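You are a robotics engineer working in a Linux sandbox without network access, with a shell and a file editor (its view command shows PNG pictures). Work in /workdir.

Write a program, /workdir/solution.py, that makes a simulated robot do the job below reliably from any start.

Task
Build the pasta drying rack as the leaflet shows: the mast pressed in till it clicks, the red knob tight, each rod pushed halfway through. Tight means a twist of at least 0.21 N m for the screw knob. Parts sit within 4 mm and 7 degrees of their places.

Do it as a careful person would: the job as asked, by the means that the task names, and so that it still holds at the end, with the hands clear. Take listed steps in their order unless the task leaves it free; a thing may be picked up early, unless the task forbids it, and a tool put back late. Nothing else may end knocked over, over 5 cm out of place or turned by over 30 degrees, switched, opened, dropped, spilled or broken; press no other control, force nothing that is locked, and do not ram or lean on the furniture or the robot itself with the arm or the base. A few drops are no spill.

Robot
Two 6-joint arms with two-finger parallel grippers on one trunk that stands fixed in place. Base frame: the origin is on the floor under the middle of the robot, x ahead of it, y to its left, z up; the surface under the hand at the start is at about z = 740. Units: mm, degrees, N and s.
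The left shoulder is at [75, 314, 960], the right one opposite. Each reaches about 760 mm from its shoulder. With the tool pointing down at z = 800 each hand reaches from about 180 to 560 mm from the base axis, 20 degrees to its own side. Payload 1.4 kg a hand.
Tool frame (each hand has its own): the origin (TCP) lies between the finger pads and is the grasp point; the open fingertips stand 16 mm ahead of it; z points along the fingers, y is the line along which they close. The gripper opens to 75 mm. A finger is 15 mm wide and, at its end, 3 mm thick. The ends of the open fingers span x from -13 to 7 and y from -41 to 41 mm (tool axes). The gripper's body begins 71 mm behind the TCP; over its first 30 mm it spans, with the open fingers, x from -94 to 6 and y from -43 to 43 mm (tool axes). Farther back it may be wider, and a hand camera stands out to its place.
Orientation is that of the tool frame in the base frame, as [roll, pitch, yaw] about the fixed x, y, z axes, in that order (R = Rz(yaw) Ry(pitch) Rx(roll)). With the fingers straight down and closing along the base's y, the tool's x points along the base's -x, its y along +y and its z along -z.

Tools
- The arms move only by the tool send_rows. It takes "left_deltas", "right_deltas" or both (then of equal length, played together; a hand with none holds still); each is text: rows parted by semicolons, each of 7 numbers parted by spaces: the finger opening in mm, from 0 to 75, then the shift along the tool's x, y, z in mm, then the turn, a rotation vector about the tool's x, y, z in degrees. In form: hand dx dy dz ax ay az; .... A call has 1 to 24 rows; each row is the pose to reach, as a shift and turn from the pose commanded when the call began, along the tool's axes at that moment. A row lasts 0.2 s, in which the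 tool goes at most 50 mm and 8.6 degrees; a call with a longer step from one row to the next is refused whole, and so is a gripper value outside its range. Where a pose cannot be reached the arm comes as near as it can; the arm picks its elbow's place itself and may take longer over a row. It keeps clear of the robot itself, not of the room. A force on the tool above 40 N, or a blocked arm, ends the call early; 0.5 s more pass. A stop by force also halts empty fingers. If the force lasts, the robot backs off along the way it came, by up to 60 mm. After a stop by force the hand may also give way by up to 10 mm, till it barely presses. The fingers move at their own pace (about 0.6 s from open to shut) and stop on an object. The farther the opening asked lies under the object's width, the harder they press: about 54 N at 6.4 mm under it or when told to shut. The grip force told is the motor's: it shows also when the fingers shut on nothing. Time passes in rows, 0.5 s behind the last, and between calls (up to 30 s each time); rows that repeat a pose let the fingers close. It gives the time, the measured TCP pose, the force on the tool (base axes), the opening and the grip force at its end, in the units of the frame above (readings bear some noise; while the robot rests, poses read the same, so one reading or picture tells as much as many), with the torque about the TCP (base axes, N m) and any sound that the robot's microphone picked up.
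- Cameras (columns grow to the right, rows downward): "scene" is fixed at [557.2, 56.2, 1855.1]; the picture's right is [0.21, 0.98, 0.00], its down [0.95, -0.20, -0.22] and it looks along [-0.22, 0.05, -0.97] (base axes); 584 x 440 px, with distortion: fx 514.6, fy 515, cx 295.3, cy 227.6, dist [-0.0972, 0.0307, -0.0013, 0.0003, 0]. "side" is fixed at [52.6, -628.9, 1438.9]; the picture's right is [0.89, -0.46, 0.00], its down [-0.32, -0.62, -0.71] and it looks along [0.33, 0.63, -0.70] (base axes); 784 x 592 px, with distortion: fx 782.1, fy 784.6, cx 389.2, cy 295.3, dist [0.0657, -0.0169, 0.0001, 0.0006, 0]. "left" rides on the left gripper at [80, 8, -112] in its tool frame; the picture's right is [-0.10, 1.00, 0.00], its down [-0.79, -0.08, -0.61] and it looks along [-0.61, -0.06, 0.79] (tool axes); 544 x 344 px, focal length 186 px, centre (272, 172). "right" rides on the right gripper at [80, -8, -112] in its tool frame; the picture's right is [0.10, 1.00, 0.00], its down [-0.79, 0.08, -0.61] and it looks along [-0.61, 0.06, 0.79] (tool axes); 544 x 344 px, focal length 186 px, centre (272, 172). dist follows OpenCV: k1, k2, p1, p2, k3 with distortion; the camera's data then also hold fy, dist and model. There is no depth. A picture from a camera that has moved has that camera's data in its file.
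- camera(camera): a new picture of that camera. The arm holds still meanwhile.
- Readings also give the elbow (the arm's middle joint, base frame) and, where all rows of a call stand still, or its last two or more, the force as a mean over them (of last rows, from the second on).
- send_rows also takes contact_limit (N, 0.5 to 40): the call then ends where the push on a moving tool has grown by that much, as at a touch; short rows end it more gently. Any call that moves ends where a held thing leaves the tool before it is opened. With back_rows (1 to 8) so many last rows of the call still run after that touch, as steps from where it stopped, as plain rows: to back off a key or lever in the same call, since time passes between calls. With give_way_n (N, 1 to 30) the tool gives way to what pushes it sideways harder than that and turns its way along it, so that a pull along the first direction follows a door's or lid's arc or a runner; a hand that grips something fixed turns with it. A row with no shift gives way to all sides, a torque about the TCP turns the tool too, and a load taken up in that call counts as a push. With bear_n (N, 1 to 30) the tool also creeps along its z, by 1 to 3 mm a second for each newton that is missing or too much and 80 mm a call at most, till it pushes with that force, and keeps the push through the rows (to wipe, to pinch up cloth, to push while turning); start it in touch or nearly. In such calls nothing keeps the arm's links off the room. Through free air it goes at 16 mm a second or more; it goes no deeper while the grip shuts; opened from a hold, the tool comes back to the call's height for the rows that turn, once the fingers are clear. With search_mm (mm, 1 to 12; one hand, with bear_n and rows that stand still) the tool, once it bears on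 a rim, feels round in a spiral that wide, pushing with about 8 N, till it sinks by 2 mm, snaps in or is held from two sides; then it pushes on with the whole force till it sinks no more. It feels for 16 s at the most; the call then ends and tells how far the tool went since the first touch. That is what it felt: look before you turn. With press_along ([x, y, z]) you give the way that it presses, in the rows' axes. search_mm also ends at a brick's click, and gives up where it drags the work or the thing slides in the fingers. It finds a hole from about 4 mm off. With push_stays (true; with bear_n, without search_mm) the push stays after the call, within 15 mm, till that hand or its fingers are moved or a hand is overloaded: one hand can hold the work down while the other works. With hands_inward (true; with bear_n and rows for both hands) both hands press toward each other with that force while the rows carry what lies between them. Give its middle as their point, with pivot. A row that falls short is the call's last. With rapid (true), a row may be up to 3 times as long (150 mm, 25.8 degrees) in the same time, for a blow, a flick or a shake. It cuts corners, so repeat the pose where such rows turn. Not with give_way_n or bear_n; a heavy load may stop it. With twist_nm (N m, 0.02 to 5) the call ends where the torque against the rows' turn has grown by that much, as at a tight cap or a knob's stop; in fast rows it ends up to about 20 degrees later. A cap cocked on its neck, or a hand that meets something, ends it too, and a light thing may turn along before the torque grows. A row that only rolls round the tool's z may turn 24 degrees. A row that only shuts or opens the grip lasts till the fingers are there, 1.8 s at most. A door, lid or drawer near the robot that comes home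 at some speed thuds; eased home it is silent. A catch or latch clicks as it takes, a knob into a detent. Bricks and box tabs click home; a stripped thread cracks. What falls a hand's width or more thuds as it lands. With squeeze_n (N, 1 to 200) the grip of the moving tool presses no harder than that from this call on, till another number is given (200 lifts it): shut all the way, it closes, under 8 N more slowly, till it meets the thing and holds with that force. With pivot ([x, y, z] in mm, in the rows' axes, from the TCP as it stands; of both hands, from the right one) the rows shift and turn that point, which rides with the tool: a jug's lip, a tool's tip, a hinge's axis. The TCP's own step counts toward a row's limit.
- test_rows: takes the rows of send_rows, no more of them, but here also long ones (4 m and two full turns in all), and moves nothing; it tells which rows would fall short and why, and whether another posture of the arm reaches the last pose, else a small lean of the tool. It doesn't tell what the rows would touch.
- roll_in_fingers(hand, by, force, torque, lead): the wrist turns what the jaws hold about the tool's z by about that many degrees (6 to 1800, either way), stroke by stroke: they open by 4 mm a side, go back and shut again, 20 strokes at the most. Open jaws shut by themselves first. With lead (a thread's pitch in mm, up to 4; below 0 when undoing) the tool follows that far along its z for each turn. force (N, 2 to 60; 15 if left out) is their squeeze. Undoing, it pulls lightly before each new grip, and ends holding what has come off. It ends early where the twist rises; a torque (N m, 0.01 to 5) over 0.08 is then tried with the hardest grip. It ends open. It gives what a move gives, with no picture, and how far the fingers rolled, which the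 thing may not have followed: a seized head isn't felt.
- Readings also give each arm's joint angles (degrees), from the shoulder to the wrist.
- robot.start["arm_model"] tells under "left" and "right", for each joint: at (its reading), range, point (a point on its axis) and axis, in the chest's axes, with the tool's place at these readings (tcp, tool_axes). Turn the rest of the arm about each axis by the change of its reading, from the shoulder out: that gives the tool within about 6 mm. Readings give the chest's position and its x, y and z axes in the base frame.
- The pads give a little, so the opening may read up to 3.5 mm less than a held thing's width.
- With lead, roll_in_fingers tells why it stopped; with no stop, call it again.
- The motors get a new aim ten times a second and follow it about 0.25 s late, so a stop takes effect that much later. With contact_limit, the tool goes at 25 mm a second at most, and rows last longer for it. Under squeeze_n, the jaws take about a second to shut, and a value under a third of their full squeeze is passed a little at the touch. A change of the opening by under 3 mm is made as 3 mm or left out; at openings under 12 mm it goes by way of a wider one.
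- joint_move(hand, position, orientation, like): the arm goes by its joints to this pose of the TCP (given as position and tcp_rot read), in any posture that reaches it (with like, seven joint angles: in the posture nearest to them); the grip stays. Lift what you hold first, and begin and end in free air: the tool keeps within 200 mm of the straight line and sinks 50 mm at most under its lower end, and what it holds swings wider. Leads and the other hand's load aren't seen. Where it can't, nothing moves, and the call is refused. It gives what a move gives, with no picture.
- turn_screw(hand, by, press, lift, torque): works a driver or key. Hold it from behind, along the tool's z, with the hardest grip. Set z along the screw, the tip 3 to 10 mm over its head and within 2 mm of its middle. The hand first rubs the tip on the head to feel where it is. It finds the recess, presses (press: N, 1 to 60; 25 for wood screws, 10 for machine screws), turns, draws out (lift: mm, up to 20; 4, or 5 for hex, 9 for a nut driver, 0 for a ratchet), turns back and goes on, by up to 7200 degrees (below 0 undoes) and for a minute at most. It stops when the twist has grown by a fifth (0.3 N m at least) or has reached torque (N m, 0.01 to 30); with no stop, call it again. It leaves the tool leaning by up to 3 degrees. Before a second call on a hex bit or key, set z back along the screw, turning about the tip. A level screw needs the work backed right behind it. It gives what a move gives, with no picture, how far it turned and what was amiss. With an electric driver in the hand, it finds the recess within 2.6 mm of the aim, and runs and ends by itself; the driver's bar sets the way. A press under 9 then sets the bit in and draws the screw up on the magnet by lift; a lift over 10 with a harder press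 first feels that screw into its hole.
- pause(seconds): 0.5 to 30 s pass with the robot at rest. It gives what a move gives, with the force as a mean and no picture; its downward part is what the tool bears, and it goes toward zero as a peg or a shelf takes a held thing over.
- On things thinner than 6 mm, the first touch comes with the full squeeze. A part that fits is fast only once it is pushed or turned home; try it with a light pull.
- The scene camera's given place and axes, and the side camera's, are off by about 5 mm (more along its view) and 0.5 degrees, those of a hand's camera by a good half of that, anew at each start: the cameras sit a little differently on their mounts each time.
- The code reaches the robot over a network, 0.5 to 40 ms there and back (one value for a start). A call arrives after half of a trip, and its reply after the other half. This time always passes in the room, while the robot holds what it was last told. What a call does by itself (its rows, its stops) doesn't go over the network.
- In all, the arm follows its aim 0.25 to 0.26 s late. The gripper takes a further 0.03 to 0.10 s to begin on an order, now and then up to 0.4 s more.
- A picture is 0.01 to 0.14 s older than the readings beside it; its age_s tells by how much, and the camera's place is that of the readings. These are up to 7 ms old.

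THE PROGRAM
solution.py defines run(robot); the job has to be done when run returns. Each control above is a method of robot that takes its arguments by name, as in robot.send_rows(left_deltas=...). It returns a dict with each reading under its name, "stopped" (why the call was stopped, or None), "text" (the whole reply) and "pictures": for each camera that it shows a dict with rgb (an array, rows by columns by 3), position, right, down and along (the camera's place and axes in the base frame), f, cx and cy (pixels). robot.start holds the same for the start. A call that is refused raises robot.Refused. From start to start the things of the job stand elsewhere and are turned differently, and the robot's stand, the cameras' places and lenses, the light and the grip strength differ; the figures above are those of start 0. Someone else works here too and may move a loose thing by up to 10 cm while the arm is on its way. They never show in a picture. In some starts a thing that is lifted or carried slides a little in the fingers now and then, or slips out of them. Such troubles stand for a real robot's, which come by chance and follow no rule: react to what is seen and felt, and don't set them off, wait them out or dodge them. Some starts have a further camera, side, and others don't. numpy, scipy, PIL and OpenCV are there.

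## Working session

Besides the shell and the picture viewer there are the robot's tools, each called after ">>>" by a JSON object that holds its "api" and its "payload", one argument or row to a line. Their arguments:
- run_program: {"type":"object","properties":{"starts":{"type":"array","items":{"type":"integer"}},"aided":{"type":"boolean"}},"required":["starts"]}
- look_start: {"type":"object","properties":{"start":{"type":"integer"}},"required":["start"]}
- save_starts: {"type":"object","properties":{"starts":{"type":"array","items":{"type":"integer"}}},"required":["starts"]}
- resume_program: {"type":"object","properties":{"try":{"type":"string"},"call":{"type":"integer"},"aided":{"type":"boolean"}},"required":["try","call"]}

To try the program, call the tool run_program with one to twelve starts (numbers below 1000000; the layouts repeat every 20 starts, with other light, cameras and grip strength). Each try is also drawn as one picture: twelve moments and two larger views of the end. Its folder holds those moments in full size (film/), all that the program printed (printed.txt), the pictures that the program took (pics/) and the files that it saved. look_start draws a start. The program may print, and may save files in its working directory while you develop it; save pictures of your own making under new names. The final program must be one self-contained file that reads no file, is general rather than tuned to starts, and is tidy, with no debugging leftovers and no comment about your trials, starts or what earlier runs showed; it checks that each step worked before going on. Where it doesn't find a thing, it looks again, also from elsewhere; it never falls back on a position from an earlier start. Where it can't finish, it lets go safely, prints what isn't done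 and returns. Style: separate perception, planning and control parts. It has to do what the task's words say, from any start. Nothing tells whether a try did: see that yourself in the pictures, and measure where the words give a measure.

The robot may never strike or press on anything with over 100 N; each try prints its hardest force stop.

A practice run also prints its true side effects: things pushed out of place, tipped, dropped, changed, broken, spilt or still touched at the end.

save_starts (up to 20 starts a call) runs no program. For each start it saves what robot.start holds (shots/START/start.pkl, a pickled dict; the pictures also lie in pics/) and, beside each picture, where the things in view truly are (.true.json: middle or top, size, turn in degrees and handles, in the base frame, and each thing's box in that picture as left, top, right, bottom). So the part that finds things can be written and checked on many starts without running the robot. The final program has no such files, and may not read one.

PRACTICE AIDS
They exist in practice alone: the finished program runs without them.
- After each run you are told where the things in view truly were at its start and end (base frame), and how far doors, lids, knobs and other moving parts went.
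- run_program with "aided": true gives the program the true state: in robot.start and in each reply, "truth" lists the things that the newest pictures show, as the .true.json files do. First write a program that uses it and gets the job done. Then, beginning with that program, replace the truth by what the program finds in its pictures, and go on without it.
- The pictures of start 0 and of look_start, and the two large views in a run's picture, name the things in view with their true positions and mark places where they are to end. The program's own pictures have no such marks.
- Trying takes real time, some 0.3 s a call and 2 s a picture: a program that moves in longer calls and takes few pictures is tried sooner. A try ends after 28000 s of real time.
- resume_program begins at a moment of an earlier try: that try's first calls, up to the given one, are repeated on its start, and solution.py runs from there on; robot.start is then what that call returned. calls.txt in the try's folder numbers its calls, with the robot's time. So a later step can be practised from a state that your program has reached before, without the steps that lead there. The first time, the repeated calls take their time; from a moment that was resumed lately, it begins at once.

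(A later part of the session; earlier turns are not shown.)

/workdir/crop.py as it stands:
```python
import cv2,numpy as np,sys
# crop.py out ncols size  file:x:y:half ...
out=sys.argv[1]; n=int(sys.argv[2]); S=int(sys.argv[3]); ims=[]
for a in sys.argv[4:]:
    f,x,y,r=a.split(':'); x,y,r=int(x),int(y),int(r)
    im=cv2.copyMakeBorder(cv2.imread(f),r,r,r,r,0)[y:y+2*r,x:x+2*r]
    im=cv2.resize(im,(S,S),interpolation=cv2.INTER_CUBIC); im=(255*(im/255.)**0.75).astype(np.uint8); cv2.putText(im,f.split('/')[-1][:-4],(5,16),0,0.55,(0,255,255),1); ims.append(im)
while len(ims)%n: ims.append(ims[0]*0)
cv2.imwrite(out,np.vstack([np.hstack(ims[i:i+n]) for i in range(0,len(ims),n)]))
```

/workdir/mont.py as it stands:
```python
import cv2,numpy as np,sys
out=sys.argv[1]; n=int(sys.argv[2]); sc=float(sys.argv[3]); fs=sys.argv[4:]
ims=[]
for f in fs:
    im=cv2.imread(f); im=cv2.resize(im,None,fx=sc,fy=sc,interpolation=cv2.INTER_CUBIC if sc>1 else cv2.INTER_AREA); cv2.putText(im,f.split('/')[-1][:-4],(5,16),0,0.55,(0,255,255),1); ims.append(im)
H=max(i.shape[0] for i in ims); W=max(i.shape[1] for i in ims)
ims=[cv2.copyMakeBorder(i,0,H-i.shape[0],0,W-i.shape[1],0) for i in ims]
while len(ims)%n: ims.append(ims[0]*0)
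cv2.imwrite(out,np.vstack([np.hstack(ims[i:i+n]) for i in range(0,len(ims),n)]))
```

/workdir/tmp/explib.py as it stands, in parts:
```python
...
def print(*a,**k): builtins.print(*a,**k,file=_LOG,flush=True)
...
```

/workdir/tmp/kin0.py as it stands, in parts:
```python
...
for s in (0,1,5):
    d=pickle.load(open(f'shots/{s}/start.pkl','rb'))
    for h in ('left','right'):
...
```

```bash
mkdir -p /workdir/src; cd /workdir
cat > src/a_geometry.py <<'E'
"""Builds the pasta drying rack with two soft arms, guided by the hand cameras."""
import itertools

import cv2
import numpy as np
from scipy.spatial import ConvexHull
from scipy.spatial.transform import Rotation

cv2.setNumThreads(1)

# =====================================================================================
# Geometry: poses are 4 x 4 matrices, lengths are mm and angles degrees
# =====================================================================================

EX, EY, EZ = np.eye(3)


def unit(v):
    v = np.asarray(v, float)
    return v / (np.linalg.norm(v, axis=-1, keepdims=True) + 1e-12)


def cross(a, b):
    a, b = np.asarray(a), np.asarray(b)
    return np.stack([a[..., 1] * b[..., 2] - a[..., 2] * b[..., 1], a[..., 2] * b[..., 0] - a[..., 0] * b[..., 2],
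                     a[..., 0] * b[..., 1] - a[..., 1] * b[..., 0]], -1)


def shift(x=0.0, y=0.0, z=0.0):
    pose = np.eye(4)
    pose[:3, 3] = x, y, z
    return pose


def turn(rotvec):
    """The pose that turns by a rotation vector."""
    x, y, z = np.radians(rotvec)
    angle = np.sqrt(x * x + y * y + z * z) + 1e-12
    k = np.array([[0, -z, y], [z, 0, -x], [-y, x, 0]]) / angle
    pose = np.eye(4)
    pose[:3, :3] += np.sin(angle) * k + (1 - np.cos(angle)) * k @ k
    return pose


def rot_x(angle):
    return turn((angle, 0, 0))


def rot_y(angle):
    return turn((0, angle, 0))


def rot_z(angle):
    return turn((0, 0, angle))


def frame(origin, x, y, z):
    pose = np.eye(4)
    pose[:3] = np.column_stack([x, y, z, origin])
    return pose


def inverse(pose):
    back = np.eye(4)
    back[:3, :3] = pose[:3, :3].T
    back[:3, 3] = -pose[:3, :3].T @ pose[:3, 3]
    return back


def place(pose, points):
    return np.asarray(points) @ pose[:3, :3].T + pose[:3, 3]


def rotvec_of(pose):
    return Rotation.from_matrix(pose[:3, :3]).as_rotvec(degrees=True)


def difference(a, b):
    """Shift and turn (base axes, about the pose's own origin) that take pose b to pose a."""
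    return np.r_[a[:3, 3] - b[:3, 3], rotvec_of(a[:3, :3] @ b[:3, :3].T)]


def nudged(pose, step):
    moved = pose.copy()
    moved[:3, :3] = turn(step[3:])[:3, :3] @ pose[:3, :3]
    moved[:3, 3] += step[:3]
    return moved


def blend(a, b, share):
    return nudged(a, difference(b, a) * share)


def heading(vector):
    return np.degrees(np.arctan2(vector[1], vector[0]))


def wrapped(angle, period=360.0):
    return (angle + period / 2) % period - period / 2


def angle_between(a, b):
    return np.degrees(np.arccos(np.clip(unit(a) @ unit(b), -1, 1)))


class Solid:
    """A convex solid, as corner points and as face planes."""

    def __init__(self, corners):
        self.corners = np.asarray(corners, float)
        self.planes = np.unique(np.round(ConvexHull(self.corners).equations, 5), axis=0)
        self.middle = (self.corners.min(0) + self.corners.max(0)) / 2
        self.radius = np.linalg.norm(self.corners - self.middle, axis=1).max()

    def clearance(self, points):
        """About how far points lie outside (below 0: inside)."""
        return (points @ self.planes[:, :3].T + self.planes[:, 3]).max(-1)

    def entry(self, eye, points, grow=0.0):
        """The share of the way from eye to each point at which the solid begins (inf: never)."""
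        height = self.planes[:, :3] @ eye + self.planes[:, 3] - grow
        slope = (points - eye) @ self.planes[:, :3].T
        share = -height / np.where(np.abs(slope) < 1e-9, 1e-9, slope)
        first = np.where(slope <= -1e-9, share, -np.inf).max(1)
        last = np.where(slope > -1e-9, share, np.inf).min(1)
        return np.where((first < last) & (last > 0), first, np.inf)


def box(x, y, z):
    return Solid(list(itertools.product(x, y, z)))


def drum(radius, z, sides=12, x=0.0):
    ring = np.radians(np.arange(sides) * 360 / sides)
    return Solid([(x + radius * np.cos(a), radius * np.sin(a), h) for a in ring for h in z])
E
cat > src/b_parts.py <<'E'


# =====================================================================================
# The parts: each has its origin in the middle of its bottom face and z along its axis
# =====================================================================================

WOOD, BROWN, RED, MARBLE, STEEL, BLACK = range(6)
TABLE_Z = 740.0


class Shape:
    """Solids, for hiding and for clearance, and edge samples, for fitting to pictures.

    A sample is a point on the core line of a rounded edge, with the line's direction, the rounding's
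    radius and the normals of the two faces that meet. The limb of a cylinder has side = 1 or -1.
    """

    def __init__(self, material):
        self.material = material
        self.solids = []
        self._rows = []

    def _sample(self, point, along, radius, face_a, face_b, side=0, inner=False, material=None):
        self._rows.append([*point, *along, *face_a, *face_b, radius, side, inner,
                           self.material if material is None else material])

    def add_box(self, x, y, z, rounding=0.8, spacing=3.0, top=True, bottom=True):
        self.solids.append(box(x, y, z))
        span = np.array([x, y, z], float)
        for k in range(3):
            i, j = (k + 1) % 3, (k + 2) % 3
            length = span[k, 1] - span[k, 0] - 4
            count = int(np.clip(length / spacing, 2, 24))
            for end_i, end_j in itertools.product((0, 1), repeat=2):
                a, b = np.eye(3)[i] * (2 * end_i - 1), np.eye(3)[j] * (2 * end_j - 1)
                if (a[2] + b[2] > 0 and not top) or (a[2] + b[2] < 0 and not bottom):
                    continue
                for n in range(count):
                    point = np.zeros(3)
                    point[[i, j, k]] = span[i, end_i], span[j, end_j], span[k, 0] + 2 + length * (n + 0.5) / count
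                    self._sample(point - rounding * (a + b), np.eye(3)[k], rounding, a, b)
        return self

    def add_drum(self, radius, z, rounding=0.6, count=32, spacing=3.0, top=True, bottom=True, material=None):
        self.solids.append(drum(radius, z))
        steps = int(np.clip((z[1] - z[0] - 3) / spacing, 1, 50))
        for n, side in itertools.product(range(steps), (1, -1)):
            height = z[0] + 1.5 + (z[1] - z[0] - 3) * (n + 0.5) / steps
            self._sample((0, 0, height), EZ, radius, EX, EX, side, material=material)
        for height, up, wanted in ((z[0], -EZ, bottom), (z[1], EZ, top)):
            for a in np.radians(np.arange(count) * 360 / count) if wanted else ():
                out = np.array([np.cos(a), np.sin(a), 0])
                self._sample(out * (radius - rounding) + EZ * height - up * rounding, cross(EZ, out), rounding, out, up,
                             material=material)
        return self

    def add_square_hole(self, width, height, up):
        for out, n in itertools.product((EX, EY, -EX, -EY), np.linspace(-0.32, 0.32, 4)):
            along = cross(EZ, out)
            self._sample((out / 2 + along * n) * width + EZ * height, along, 0, up, -out, inner=True)
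        return self

    def add_round_hole(self, middle, radius, normal, count=12):
        u = unit(cross(normal, (0.6, 0.0, 0.8)))
        for a in np.radians(np.arange(count) * 360 / count):
            out = u * np.cos(a) + cross(normal, u) * np.sin(a)
            self._sample(np.asarray(middle) + out * radius, cross(normal, out), 0, normal, -out, inner=True)
        return self

    def done(self):
        rows = np.array(self._rows, float).reshape(-1, 16)
        self.point, self.along, self.face_a, self.face_b = (rows[:, k:k + 3] for k in (0, 3, 6, 9))
        self.radius, self.side = rows[:, 12], rows[:, 13]
        self.inner, self.materials = rows[:, 14] > 0, rows[:, 15].astype(int)
        self.corners = np.vstack([solid.corners for solid in self.solids])
        self.middle = (self.corners.min(0) + self.corners.max(0)) / 2
        self.size = np.ptp(self.corners, axis=0)
        return self


def both(half):
    return -half, half


BLOCK_HEIGHT, SPACER_HEIGHT, COLLAR_HEIGHT, KNOB_HEIGHT, FOOT_HEIGHT = 24.0, 26.0, 9.0, 26.0, 30.0
BLOCK_LENGTH = {"short block": 84.0, "medium block": 112.0, "long block": 140.0}
TENON, SHOULDER, SHAFT_TOP, MAST_LENGTH = 24.0, 174.0, 297.0, 317.0
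ROD_LENGTH, ROD_HOLE_INSET = 260.0, 12.0


def block_shape(length):
    shape = Shape(WOOD).add_box(both(length / 2), both(18), (0, BLOCK_HEIGHT))
    shape.add_square_hole(20, BLOCK_HEIGHT, EZ).add_square_hole(20, 0, -EZ)
    for end, side in itertools.product((1, -1), repeat=2):
        shape.add_round_hole((end * (length / 2 - ROD_HOLE_INSET), side * 18, BLOCK_HEIGHT / 2), 6, side * EY)
    return shape.done()


SHAPES = {name: block_shape(length) for name, length in BLOCK_LENGTH.items()}
SHAPES.update({
    "foot": Shape(MARBLE).add_box(both(70), both(70), (0, FOOT_HEIGHT), 1.5).add_square_hole(23, FOOT_HEIGHT, EZ).done(),
    "mast": Shape(WOOD).add_box(both(10), both(10), (0, TENON), top=False)
    .add_box(both(14), both(14), (TENON, SHOULDER)).add_box(both(9), both(9), (SHOULDER, SHAFT_TOP), bottom=False)
    .add_drum(4, (SHAFT_TOP, MAST_LENGTH), count=8, bottom=False, material=STEEL).done(),
    "spacer": Shape(BROWN).add_box(both(14), both(14), (0, SPACER_HEIGHT))
    .add_square_hole(20, SPACER_HEIGHT, EZ).add_square_hole(20, 0, -EZ).done(),
    "collar": Shape(BROWN).add_drum(20, (0, COLLAR_HEIGHT), count=40)
    .add_round_hole((0, 0, COLLAR_HEIGHT), 5, EZ).add_round_hole((0, 0, 0), 5, -EZ).done(),
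    "knob": Shape(RED).add_drum(16, (0, 20)).add_drum(14, (20, KNOB_HEIGHT), bottom=False).done(),
    "rod": Shape(WOOD).add_drum(5, (0, ROD_LENGTH), 1.0, count=10).done(),
})


class Body:
    """A shape at a pose."""

    def __init__(self, kind, pose, shape=None):
        self.kind, self.pose = kind, pose
        self.shape = shape or SHAPES[kind]

    @property
    def middle(self):
        return place(self.pose, self.shape.middle)

    def at(self, pose):
        return Body(self.kind, pose, self.shape)
E
cat > src/d_vision.py <<'E'


# =====================================================================================
# Perception: pictures, edges and the fitting of poses to them
# =====================================================================================

class Picture:
    """A picture with its lens. Its pose has x to the right, y down and z along the view."""

    def __init__(self, camera, data):
        self.camera = camera
        axes = Rotation.from_matrix(np.column_stack([data["right"], data["down"], data["along"]])).as_matrix()
        self.given = frame(data["position"], *axes.T)
        self.pose = self.given.copy()
        self.focal = np.array([data["f"], data.get("fy", data["f"])], float)
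        self.centre = np.array([data["cx"], data["cy"]], float) - 0.5
        self.dist = np.asarray(data.get("dist", np.zeros(5)), float)
        self.rgb = np.asarray(data["rgb"], np.float32)
        self.size = np.array(self.rgb.shape[1::-1])
        self.screens = []

    def project(self, points):
        """Pixels of points, and whether they lie in the picture."""
        local = (points - self.pose[:3, 3]) @ self.pose[:3, :3]
        xy = local[..., :2] / np.maximum(local[..., 2:], 1e-3)
        x, y = np.clip(xy[..., 0], -3, 3), np.clip(xy[..., 1], -3, 3)
        r2 = x * x + y * y
        if self.dist.any():
            k1, k2, p1, p2, k3 = self.dist
            s = np.minimum(r2, 1.2)
            gain = 1 + s * (k1 + s * (k2 + s * k3))
            xy = np.stack([x * gain + 2 * p1 * x * y + p2 * (r2 + 2 * x * x),
                           y * gain + p1 * (r2 + 2 * y * y) + 2 * p2 * x * y], -1)
        pixels = xy * self.focal + self.centre
        return pixels, (local[..., 2] > 15) & ((pixels > 3) & (pixels < self.size - 4)).all(-1)

    def rays(self, pixels):
        lens = np.array([[self.focal[0], 0, self.centre[0]], [0, self.focal[1], self.centre[1]], [0, 0, 1]])
        xy = cv2.undistortPoints(np.asarray(pixels, float).reshape(-1, 1, 2), lens, self.dist).reshape(-1, 2)
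        return np.column_stack([xy, np.ones(len(xy))]) @ self.pose[:3, :3].T

    def on_plane(self, pixels, height):
        rays = self.rays(pixels)
        return self.pose[:3, 3] + rays * ((height - self.pose[2, 3]) / np.minimum(rays[:, 2:], -1e-3))

    def sample(self, image, pixels):
        pixels = pixels.astype(np.float32)
        return cv2.remap(image, pixels[..., 0], pixels[..., 1], cv2.INTER_LINEAR, borderMode=cv2.BORDER_REPLICATE)


def hidden(eye, points, bodies, grow=-0.6):
    """Which points some body hides from the eye."""
    covered = np.zeros(len(points), bool)
    for body in bodies:
        back = inverse(body.pose)
        local_eye, local = place(back, eye), place(back, points)
        ways = local - local_eye
        for solid in body.shape.solids:
            to_middle = solid.middle - local_eye
            share = np.clip(ways @ to_middle / (ways * ways).sum(1), 0, 1)
            near = np.flatnonzero(((ways * share[:, None] - to_middle) ** 2).sum(1) < (solid.radius + abs(grow)) ** 2)
            if len(near):
                covered[near] |= solid.entry(local_eye, local[near], grow) < 1
    return covered


def seen_edges(picture, body, bodies):
    """The edge samples of a body that a picture should show: points, outward directions and their kinds."""
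    shape, axes, eye = body.shape, body.pose[:3, :3], picture.pose[:3, 3]
    to_eye = place(inverse(body.pose), eye) - shape.point
    front_a, front_b = (unit(to_eye) * shape.face_a).sum(1), (unit(to_eye) * shape.face_b).sum(1)
    out = unit(cross(shape.along, to_eye))
    corner = unit(shape.face_a + shape.face_b)
    limb = shape.side != 0
    out *= np.where(limb, shape.side, np.sign((out * corner).sum(1)))[:, None]
    crease = ~limb & ~shape.inner & (np.minimum(front_a, front_b) > 0.12)
    outline = limb | (~shape.inner & (np.minimum(front_a, front_b) < 0.03) & (np.maximum(front_a, front_b) > 0))
    rim = shape.inner & (front_a > 0.3)
    out[shape.inner] *= np.sign((out * shape.face_b).sum(1))[shape.inner, None]
    local = shape.point + np.where(crease[:, None], corner, out) * shape.radius[:, None]
    points = place(body.pose, local)
    slant = np.abs((unit(to_eye) * shape.along).sum(1))
    index = np.flatnonzero((crease | outline | rim) & (slant < 0.97) & picture.project(points)[1])
    index = index[~hidden(eye, points[index], bodies)]
    index = index[~hidden(eye, points[index], picture.screens, 1.5)]
    return index, local[index], out[index] @ axes.T, outline[index]
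E
cat > dev.py <<'E'
import glob,pickle,json,sys,os
import numpy as np
np.set_printoptions(precision=2,suppress=True,linewidth=220)
def load(upto='z'):
    src=''.join(open(f).read() for f in sorted(glob.glob('/workdir/src/[a-y]_*.py')) if os.path.basename(f)[0]<=upto)
    g={}; open('/workdir/tmp/_all.py','w').write(src); exec(compile(src,'/workdir/tmp/_all.py','exec'),g); return g
G=load(); globals().update({k:v for k,v in G.items() if not k.startswith('__')})
NAMES={'marble foot':'foot','rack mast':'mast','short cross block':'short block','medium cross block':'medium block','long cross block':'long block','square spacer':'spacer','round collar':'collar','screw knob':'knob','drying rod':'rod','rod rest':'rest'}
def truth_bodies(things):
    out=[]
    for t in things:
        k=NAMES.get(t['name'])
        if k not in SHAPES: continue
        P=shift(*t['centre'])@rot_z(t['yaw'])
        if t['tilt']>45: P=P@rot_x(-90)
        out.append(Body(k,P@shift(*-SHAPES[k].middle)))
    return out
def overlay(pic,bodies,scale=3,colour=(0,255,255),img=None):
    im=img if img is not None else cv2.resize((255*(pic.rgb/255)**0.75).astype(np.uint8)[:,:,::-1],None,fx=scale,fy=scale,interpolation=cv2.INTER_CUBIC)
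    for b in bodies:
        idx,loc,out,ol=seen_edges(pic,b,bodies)
        for u,o in zip(pic.project(place(b.pose,loc))[0],ol):
            cv2.circle(im,tuple(np.round(((u+0.5)*scale-0.5)*16).astype(int)),16,colour if o else (255,0,255),-1,cv2.LINE_AA,4)
    return im
E
cat > tmp/v1.py <<'E'
from dev import *
st,log=pickle.load(open('runs/003_start0/log.pkl','rb'))
print(type(st['truth']), st['truth'][0] if isinstance(st['truth'],list) else st['truth'].keys())
B=truth_bodies(json.load(open('shots/0/pics/000_scene.true.json'))['things'])
pics=[Picture(k['camera'],o['pictures'][k['camera']]) for n,k,o in log if n=='camera']
print([p.camera for p in pics])
cv2.imwrite('tmp/a.png',np.vstack([np.hstack([overlay(pics[i],B,1.5) for i in r]) for r in ((2,5),(10,11))]))
for i in (0,2,10):
  for n,(u,v) in dict(mat=(300,20)).items(): print(pics[i].rgb[v,u])
E
PYTHONPATH=. python3 tmp/v1.py
```

```text
Traceback (most recent call last):
  File "/workdir/tmp/v1.py", line 1, in <module>
    from dev import *
  File "/workdir/dev.py", line 7, in <module>
    G=load(); globals().update({k:v for k,v in G.items() if not k.startswith('__')})
  File "/workdir/dev.py", line 6, in load
    g={}; open('/workdir/tmp/_all.py','w').write(src); exec(compile(src,'/workdir/tmp/_all.py','exec'),g); return g
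                                                       ~~~~^^^^^^^^^^^^^^^^^^^^^^^^^^^^^^^^^^^^^^^^^^^^^^
  File "/workdir/tmp/_all.py", line 4, in <module>
    import cv2
ModuleNotFoundError: No module named 'cv2'
```

View /workdir/tmp/a.png

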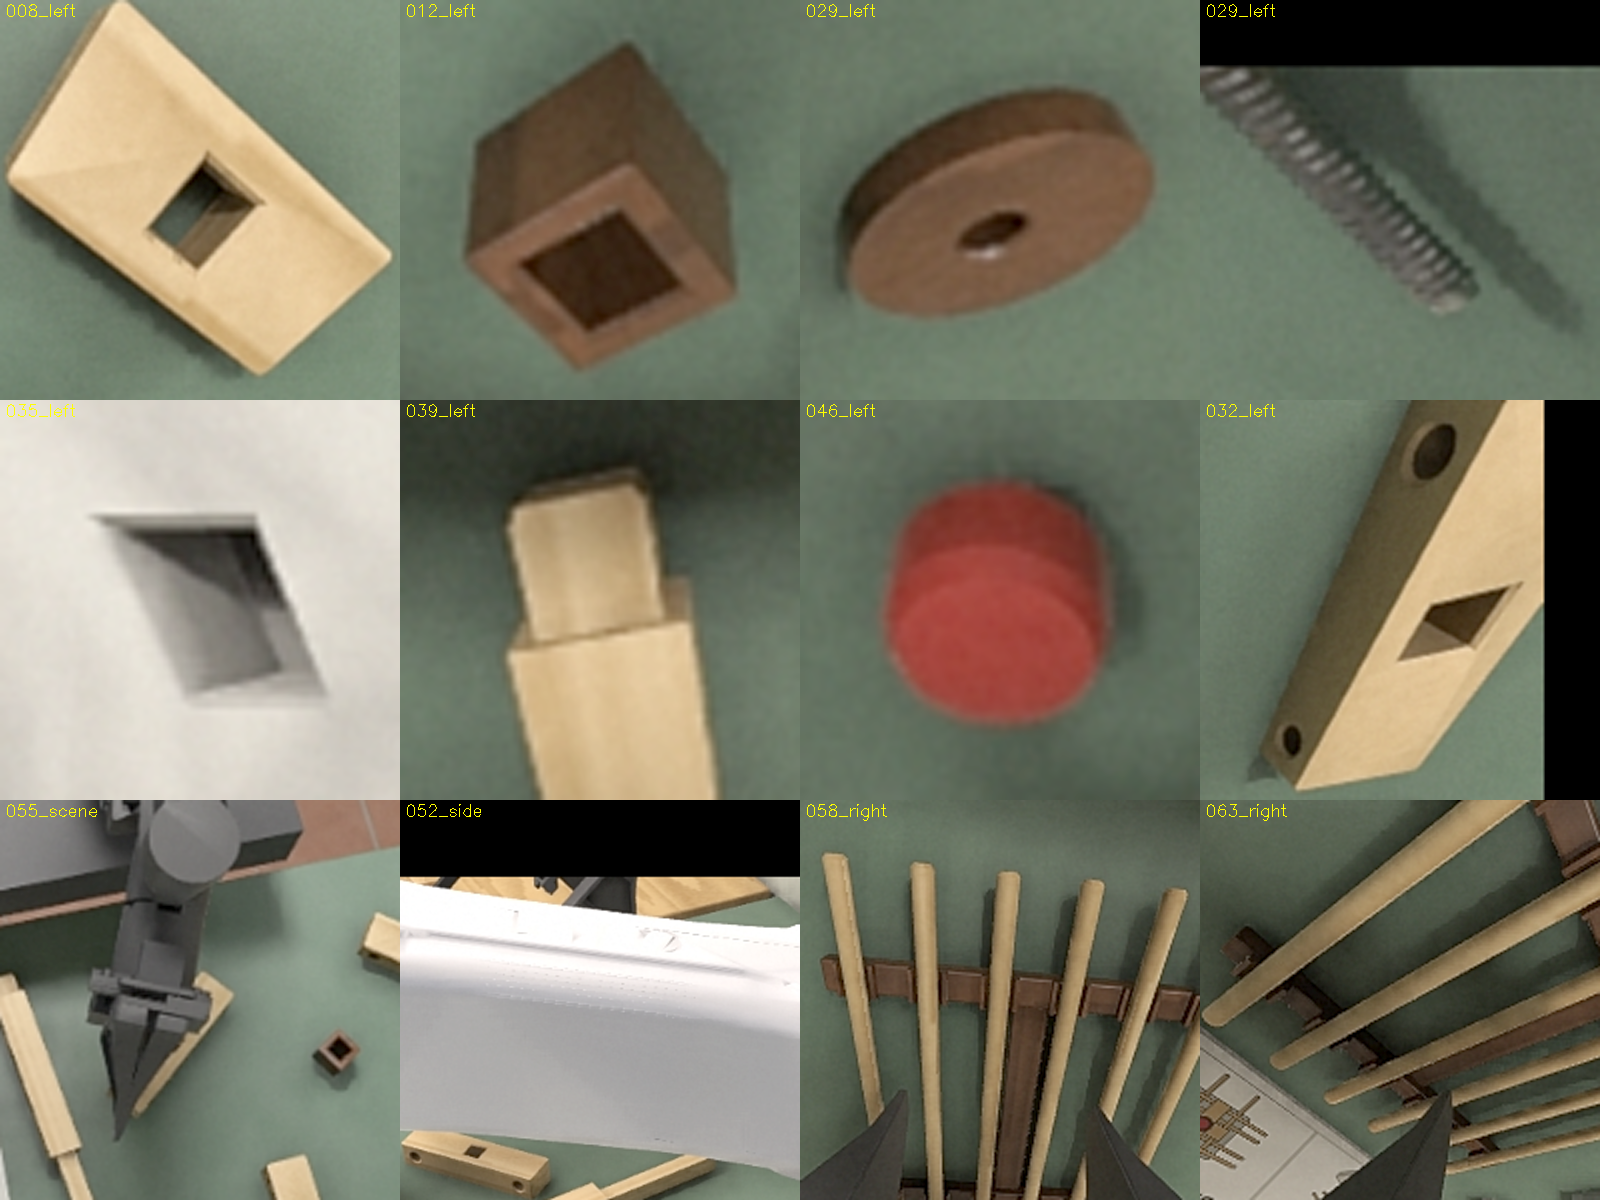

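```bash
cd /workdir; echo $PYTHONPATH; cat > py <<'E'
#!/bin/bash
cd /workdir; OMP_NUM_THREADS=1 OPENBLAS_NUM_THREADS=1 PYTHONPATH=/workdir:$PYTHONPATH exec python3 "$@"
E
chmod +x py; ./py tmp/v1.py
```

```text
<class 'list'> {'name': 'marble foot', 'centre': [339.0, 57.0, 755.0], 'size': [140.0, 140.0, 30.0], 'yaw': -92.0, 'tilt': 0, 'foot_top_z': [740.0, 770.0]}
['scene', 'left', 'left', 'left', 'left', 'left', 'left', 'left', 'left', 'left', 'left', 'left', 'left', 'left', 'scene', 'side', 'left', 'scene', 'side', 'left', 'scene', 'side', 'right', 'right', 'right']
[135.  93.  74.]
[108. 123. 104.]
[ 95. 105.  90.]
```

View /workdir/tmp/a.png

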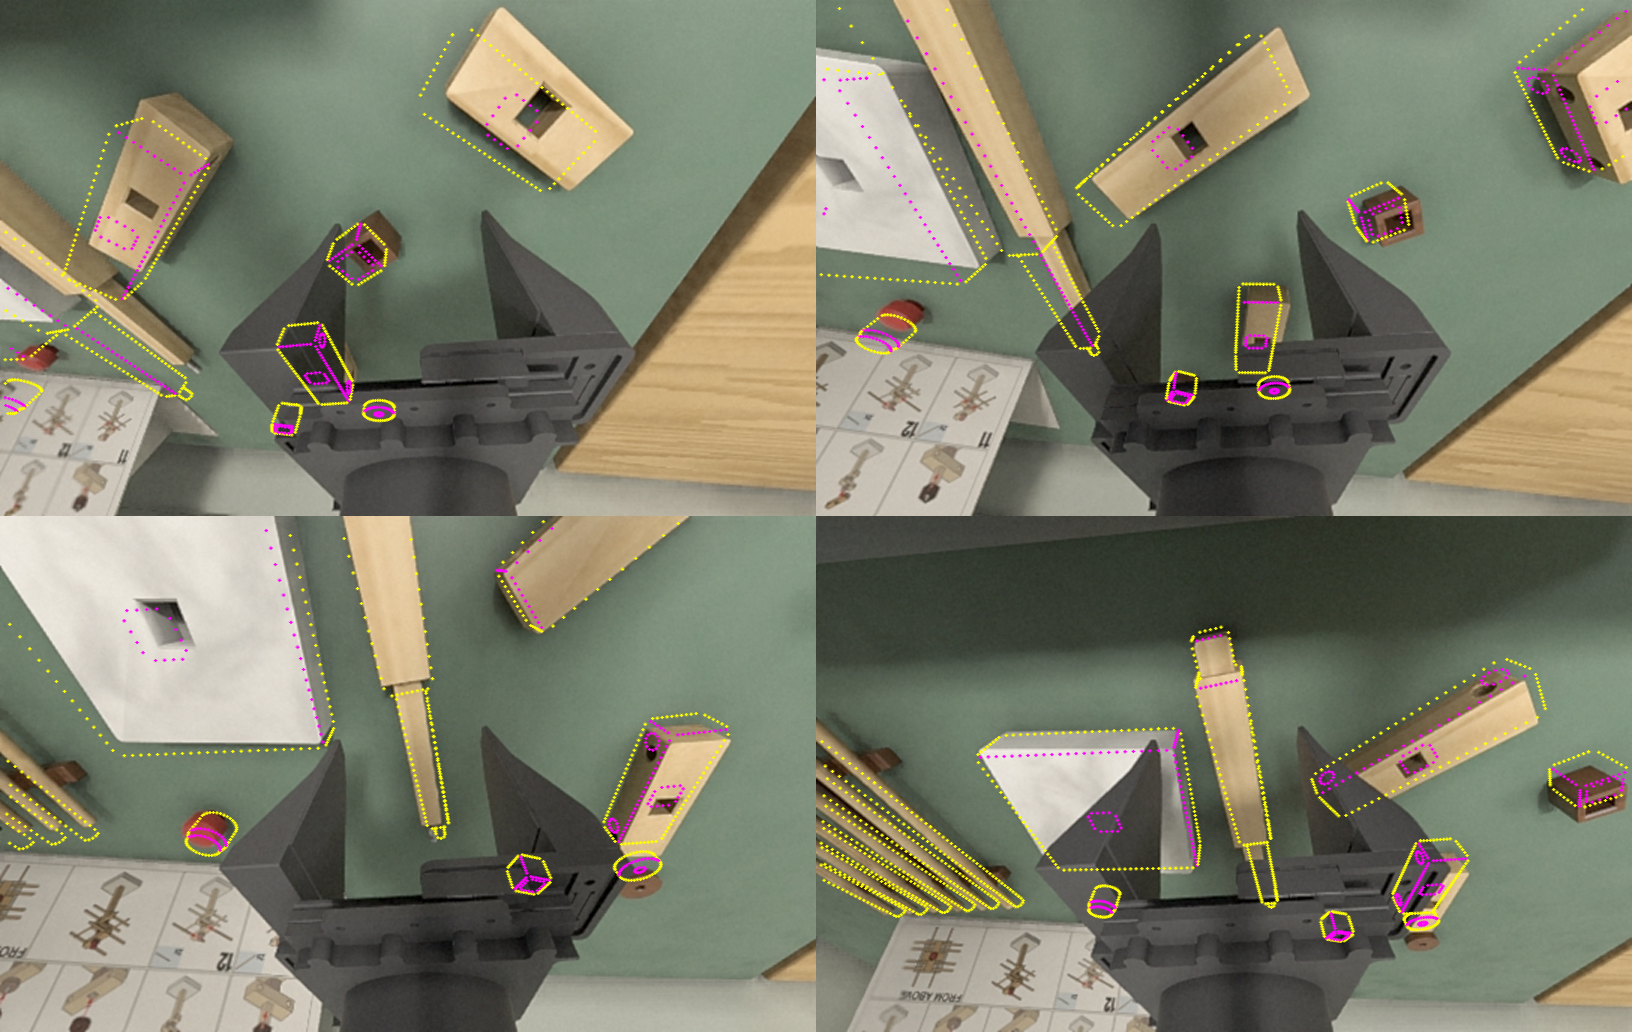

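```bash
cd /workdir; cat > tmp/col.py <<'E'
from dev import *
def feat(rgb): r,g,b=np.log(np.asarray(rgb,float).T+4); return np.array([r-g,g-b,(r+g+b)/3]).T
can=np.full((900,1300,3),255,np.uint8)
def px(a,b): return int(300+a*700),int(700-b*700)
for v in np.arange(-.4,1.5,.2): cv2.line(can,px(v,-1),px(v,2),(220,220,220)); cv2.line(can,px(-1,v),px(2,v),(220,220,220)); cv2.putText(can,'%.1f'%v,(px(v,0)[0],890),0,.5,0); cv2.putText(can,'%.1f'%v,(0,px(0,v)[1]),0,.5,0)
C={'mat':(0,160,0),WOOD:(0,180,230),BROWN:(30,60,120),RED:(0,0,255),MARBLE:(255,100,0)}
rng=np.random.default_rng(0)
for s in range(20):
    d=pickle.load(open(f'shots/{s}/start.pkl','rb'))
    B=truth_bodies(json.load(open(f'shots/{s}/pics/000_scene.true.json'))['things'])
    line=[]
    for c in ('scene','side','left','right'):
        p=Picture(c,d['pictures'][c]); F=feat(cv2.blur(p.rgb,(3,3)).reshape(-1,3))
        g=F[(F[:,0]<-0.1)&(F[:,1]>0)&(F[:,2]>3.7)]; m=np.median(g,0); line.append(m)
        if c in('scene','side'):
            for f in g[rng.integers(len(g),size=30)]: cv2.circle(can,px(*f[:2]),1,C['mat'],-1)
            for b in B:
                if b.kind in('rod','spacer'): continue
                h=b.shape.size[2]
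                loc={'mast':[(0,-14,z) for z in range(40,160,15)],'collar':[(10,0,h),(-10,0,h),(0,10,h)],'knob':[(0,0,h),(5,0,h)],'foot':[(40,0,h),(-40,0,h),(0,40,h),(0,-40,h)]}.get(b.kind,[(25,0,h),(-25,0,h)])
                u,ok=p.project(place(b.pose,loc))
                for uu in u[ok]: cv2.circle(can,px(*F[int(uu[1]+.5)*p.size[0]+int(uu[0]+.5)][:2]),2,C[b.shape.material],-1)
    print(s,*line)
cv2.imwrite('tmp/a.png',can)
E
./py tmp/col.py
```

```text
0 [-0.17  0.18  4.49] [-0.13  0.2   4.43] [-0.16  0.2   4.5 ] [-0.15  0.23  4.26]
1 [-0.14  0.26  4.35] [-0.17  0.2   4.43] [-0.19  0.21  4.17] [-0.13  0.22  4.34]
2 [-0.22  0.2   4.37] [-0.19  0.19  4.57] [-0.14  0.24  4.45] [-0.2   0.2   4.46]
3 [-0.14  0.27  4.32] [-0.21  0.24  4.34] [-0.16  0.25  4.4 ] [-0.16  0.25  4.3 ]
4 [-0.18  0.18  4.38] [-0.14  0.19  4.4 ] [-0.14  0.17  4.44] [-0.15  0.24  4.18]
5 [-0.2   0.18  4.5 ] [-0.15  0.19  4.59] [-0.21  0.17  4.57] [-0.16  0.21  4.45]
6 [-0.19  0.18  4.43] [-0.2   0.17  4.47] [-0.15  0.21  4.55] [-0.14  0.18  4.48]
7 [-0.2   0.13  4.41] [-0.18  0.12  4.38] [-0.2   0.15  4.4 ] [-0.22  0.11  4.4 ]
8 [-0.21  0.14  4.47] [-0.17  0.2   4.27] [-0.17  0.16  4.53] [-0.18  0.15  4.37]
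9 [-0.15  0.27  4.54] [-0.19  0.23  4.48] [-0.14  0.26  4.46] [-0.24  0.19  4.57]
10 [-0.19  0.16  4.28] [-0.24  0.15  4.29] [-0.16  0.16  4.59] [-0.13  0.17  4.32]
11 [-0.23  0.19  4.38] [-0.14  0.19  4.5 ] [-0.2   0.18  4.48] [-0.21  0.18  4.33]
12 [-0.16  0.2   4.57] [-0.23  0.19  4.53] [-0.23  0.17  4.56] [-0.2   0.19  4.49]
13 [-0.22  0.17  4.58] [-0.21  0.14  4.58] [-0.25  0.14  4.64] [-0.17  0.2   4.6 ]
14 [-0.18  0.17  4.35] [-0.15  0.19  4.07] [-0.21  0.15  4.33] [-0.18  0.16  4.17]
15 [-0.2   0.12  4.61] [-0.21  0.12  4.72] [-0.2   0.15  4.52] [-0.16  0.16  4.47]
16 [-0.19  0.2   4.55] [-0.14  0.23  4.55] [-0.15  0.23  4.6 ] [-0.16  0.22  4.54]
17 [-0.21  0.12  4.34] [-0.22  0.13  4.66] [-0.2   0.14  4.48] [-0.24  0.13  4.31]
18 [-0.18  0.17  4.46] [-0.15  0.2   4.42] [-0.13  0.24  4.45] [-0.17  0.19  4.46]
19 [-0.17  0.18  4.31] [-0.17  0.23  4.44] [-0.13  0.22  4.46] [-0.2   0.22  4.15]
```

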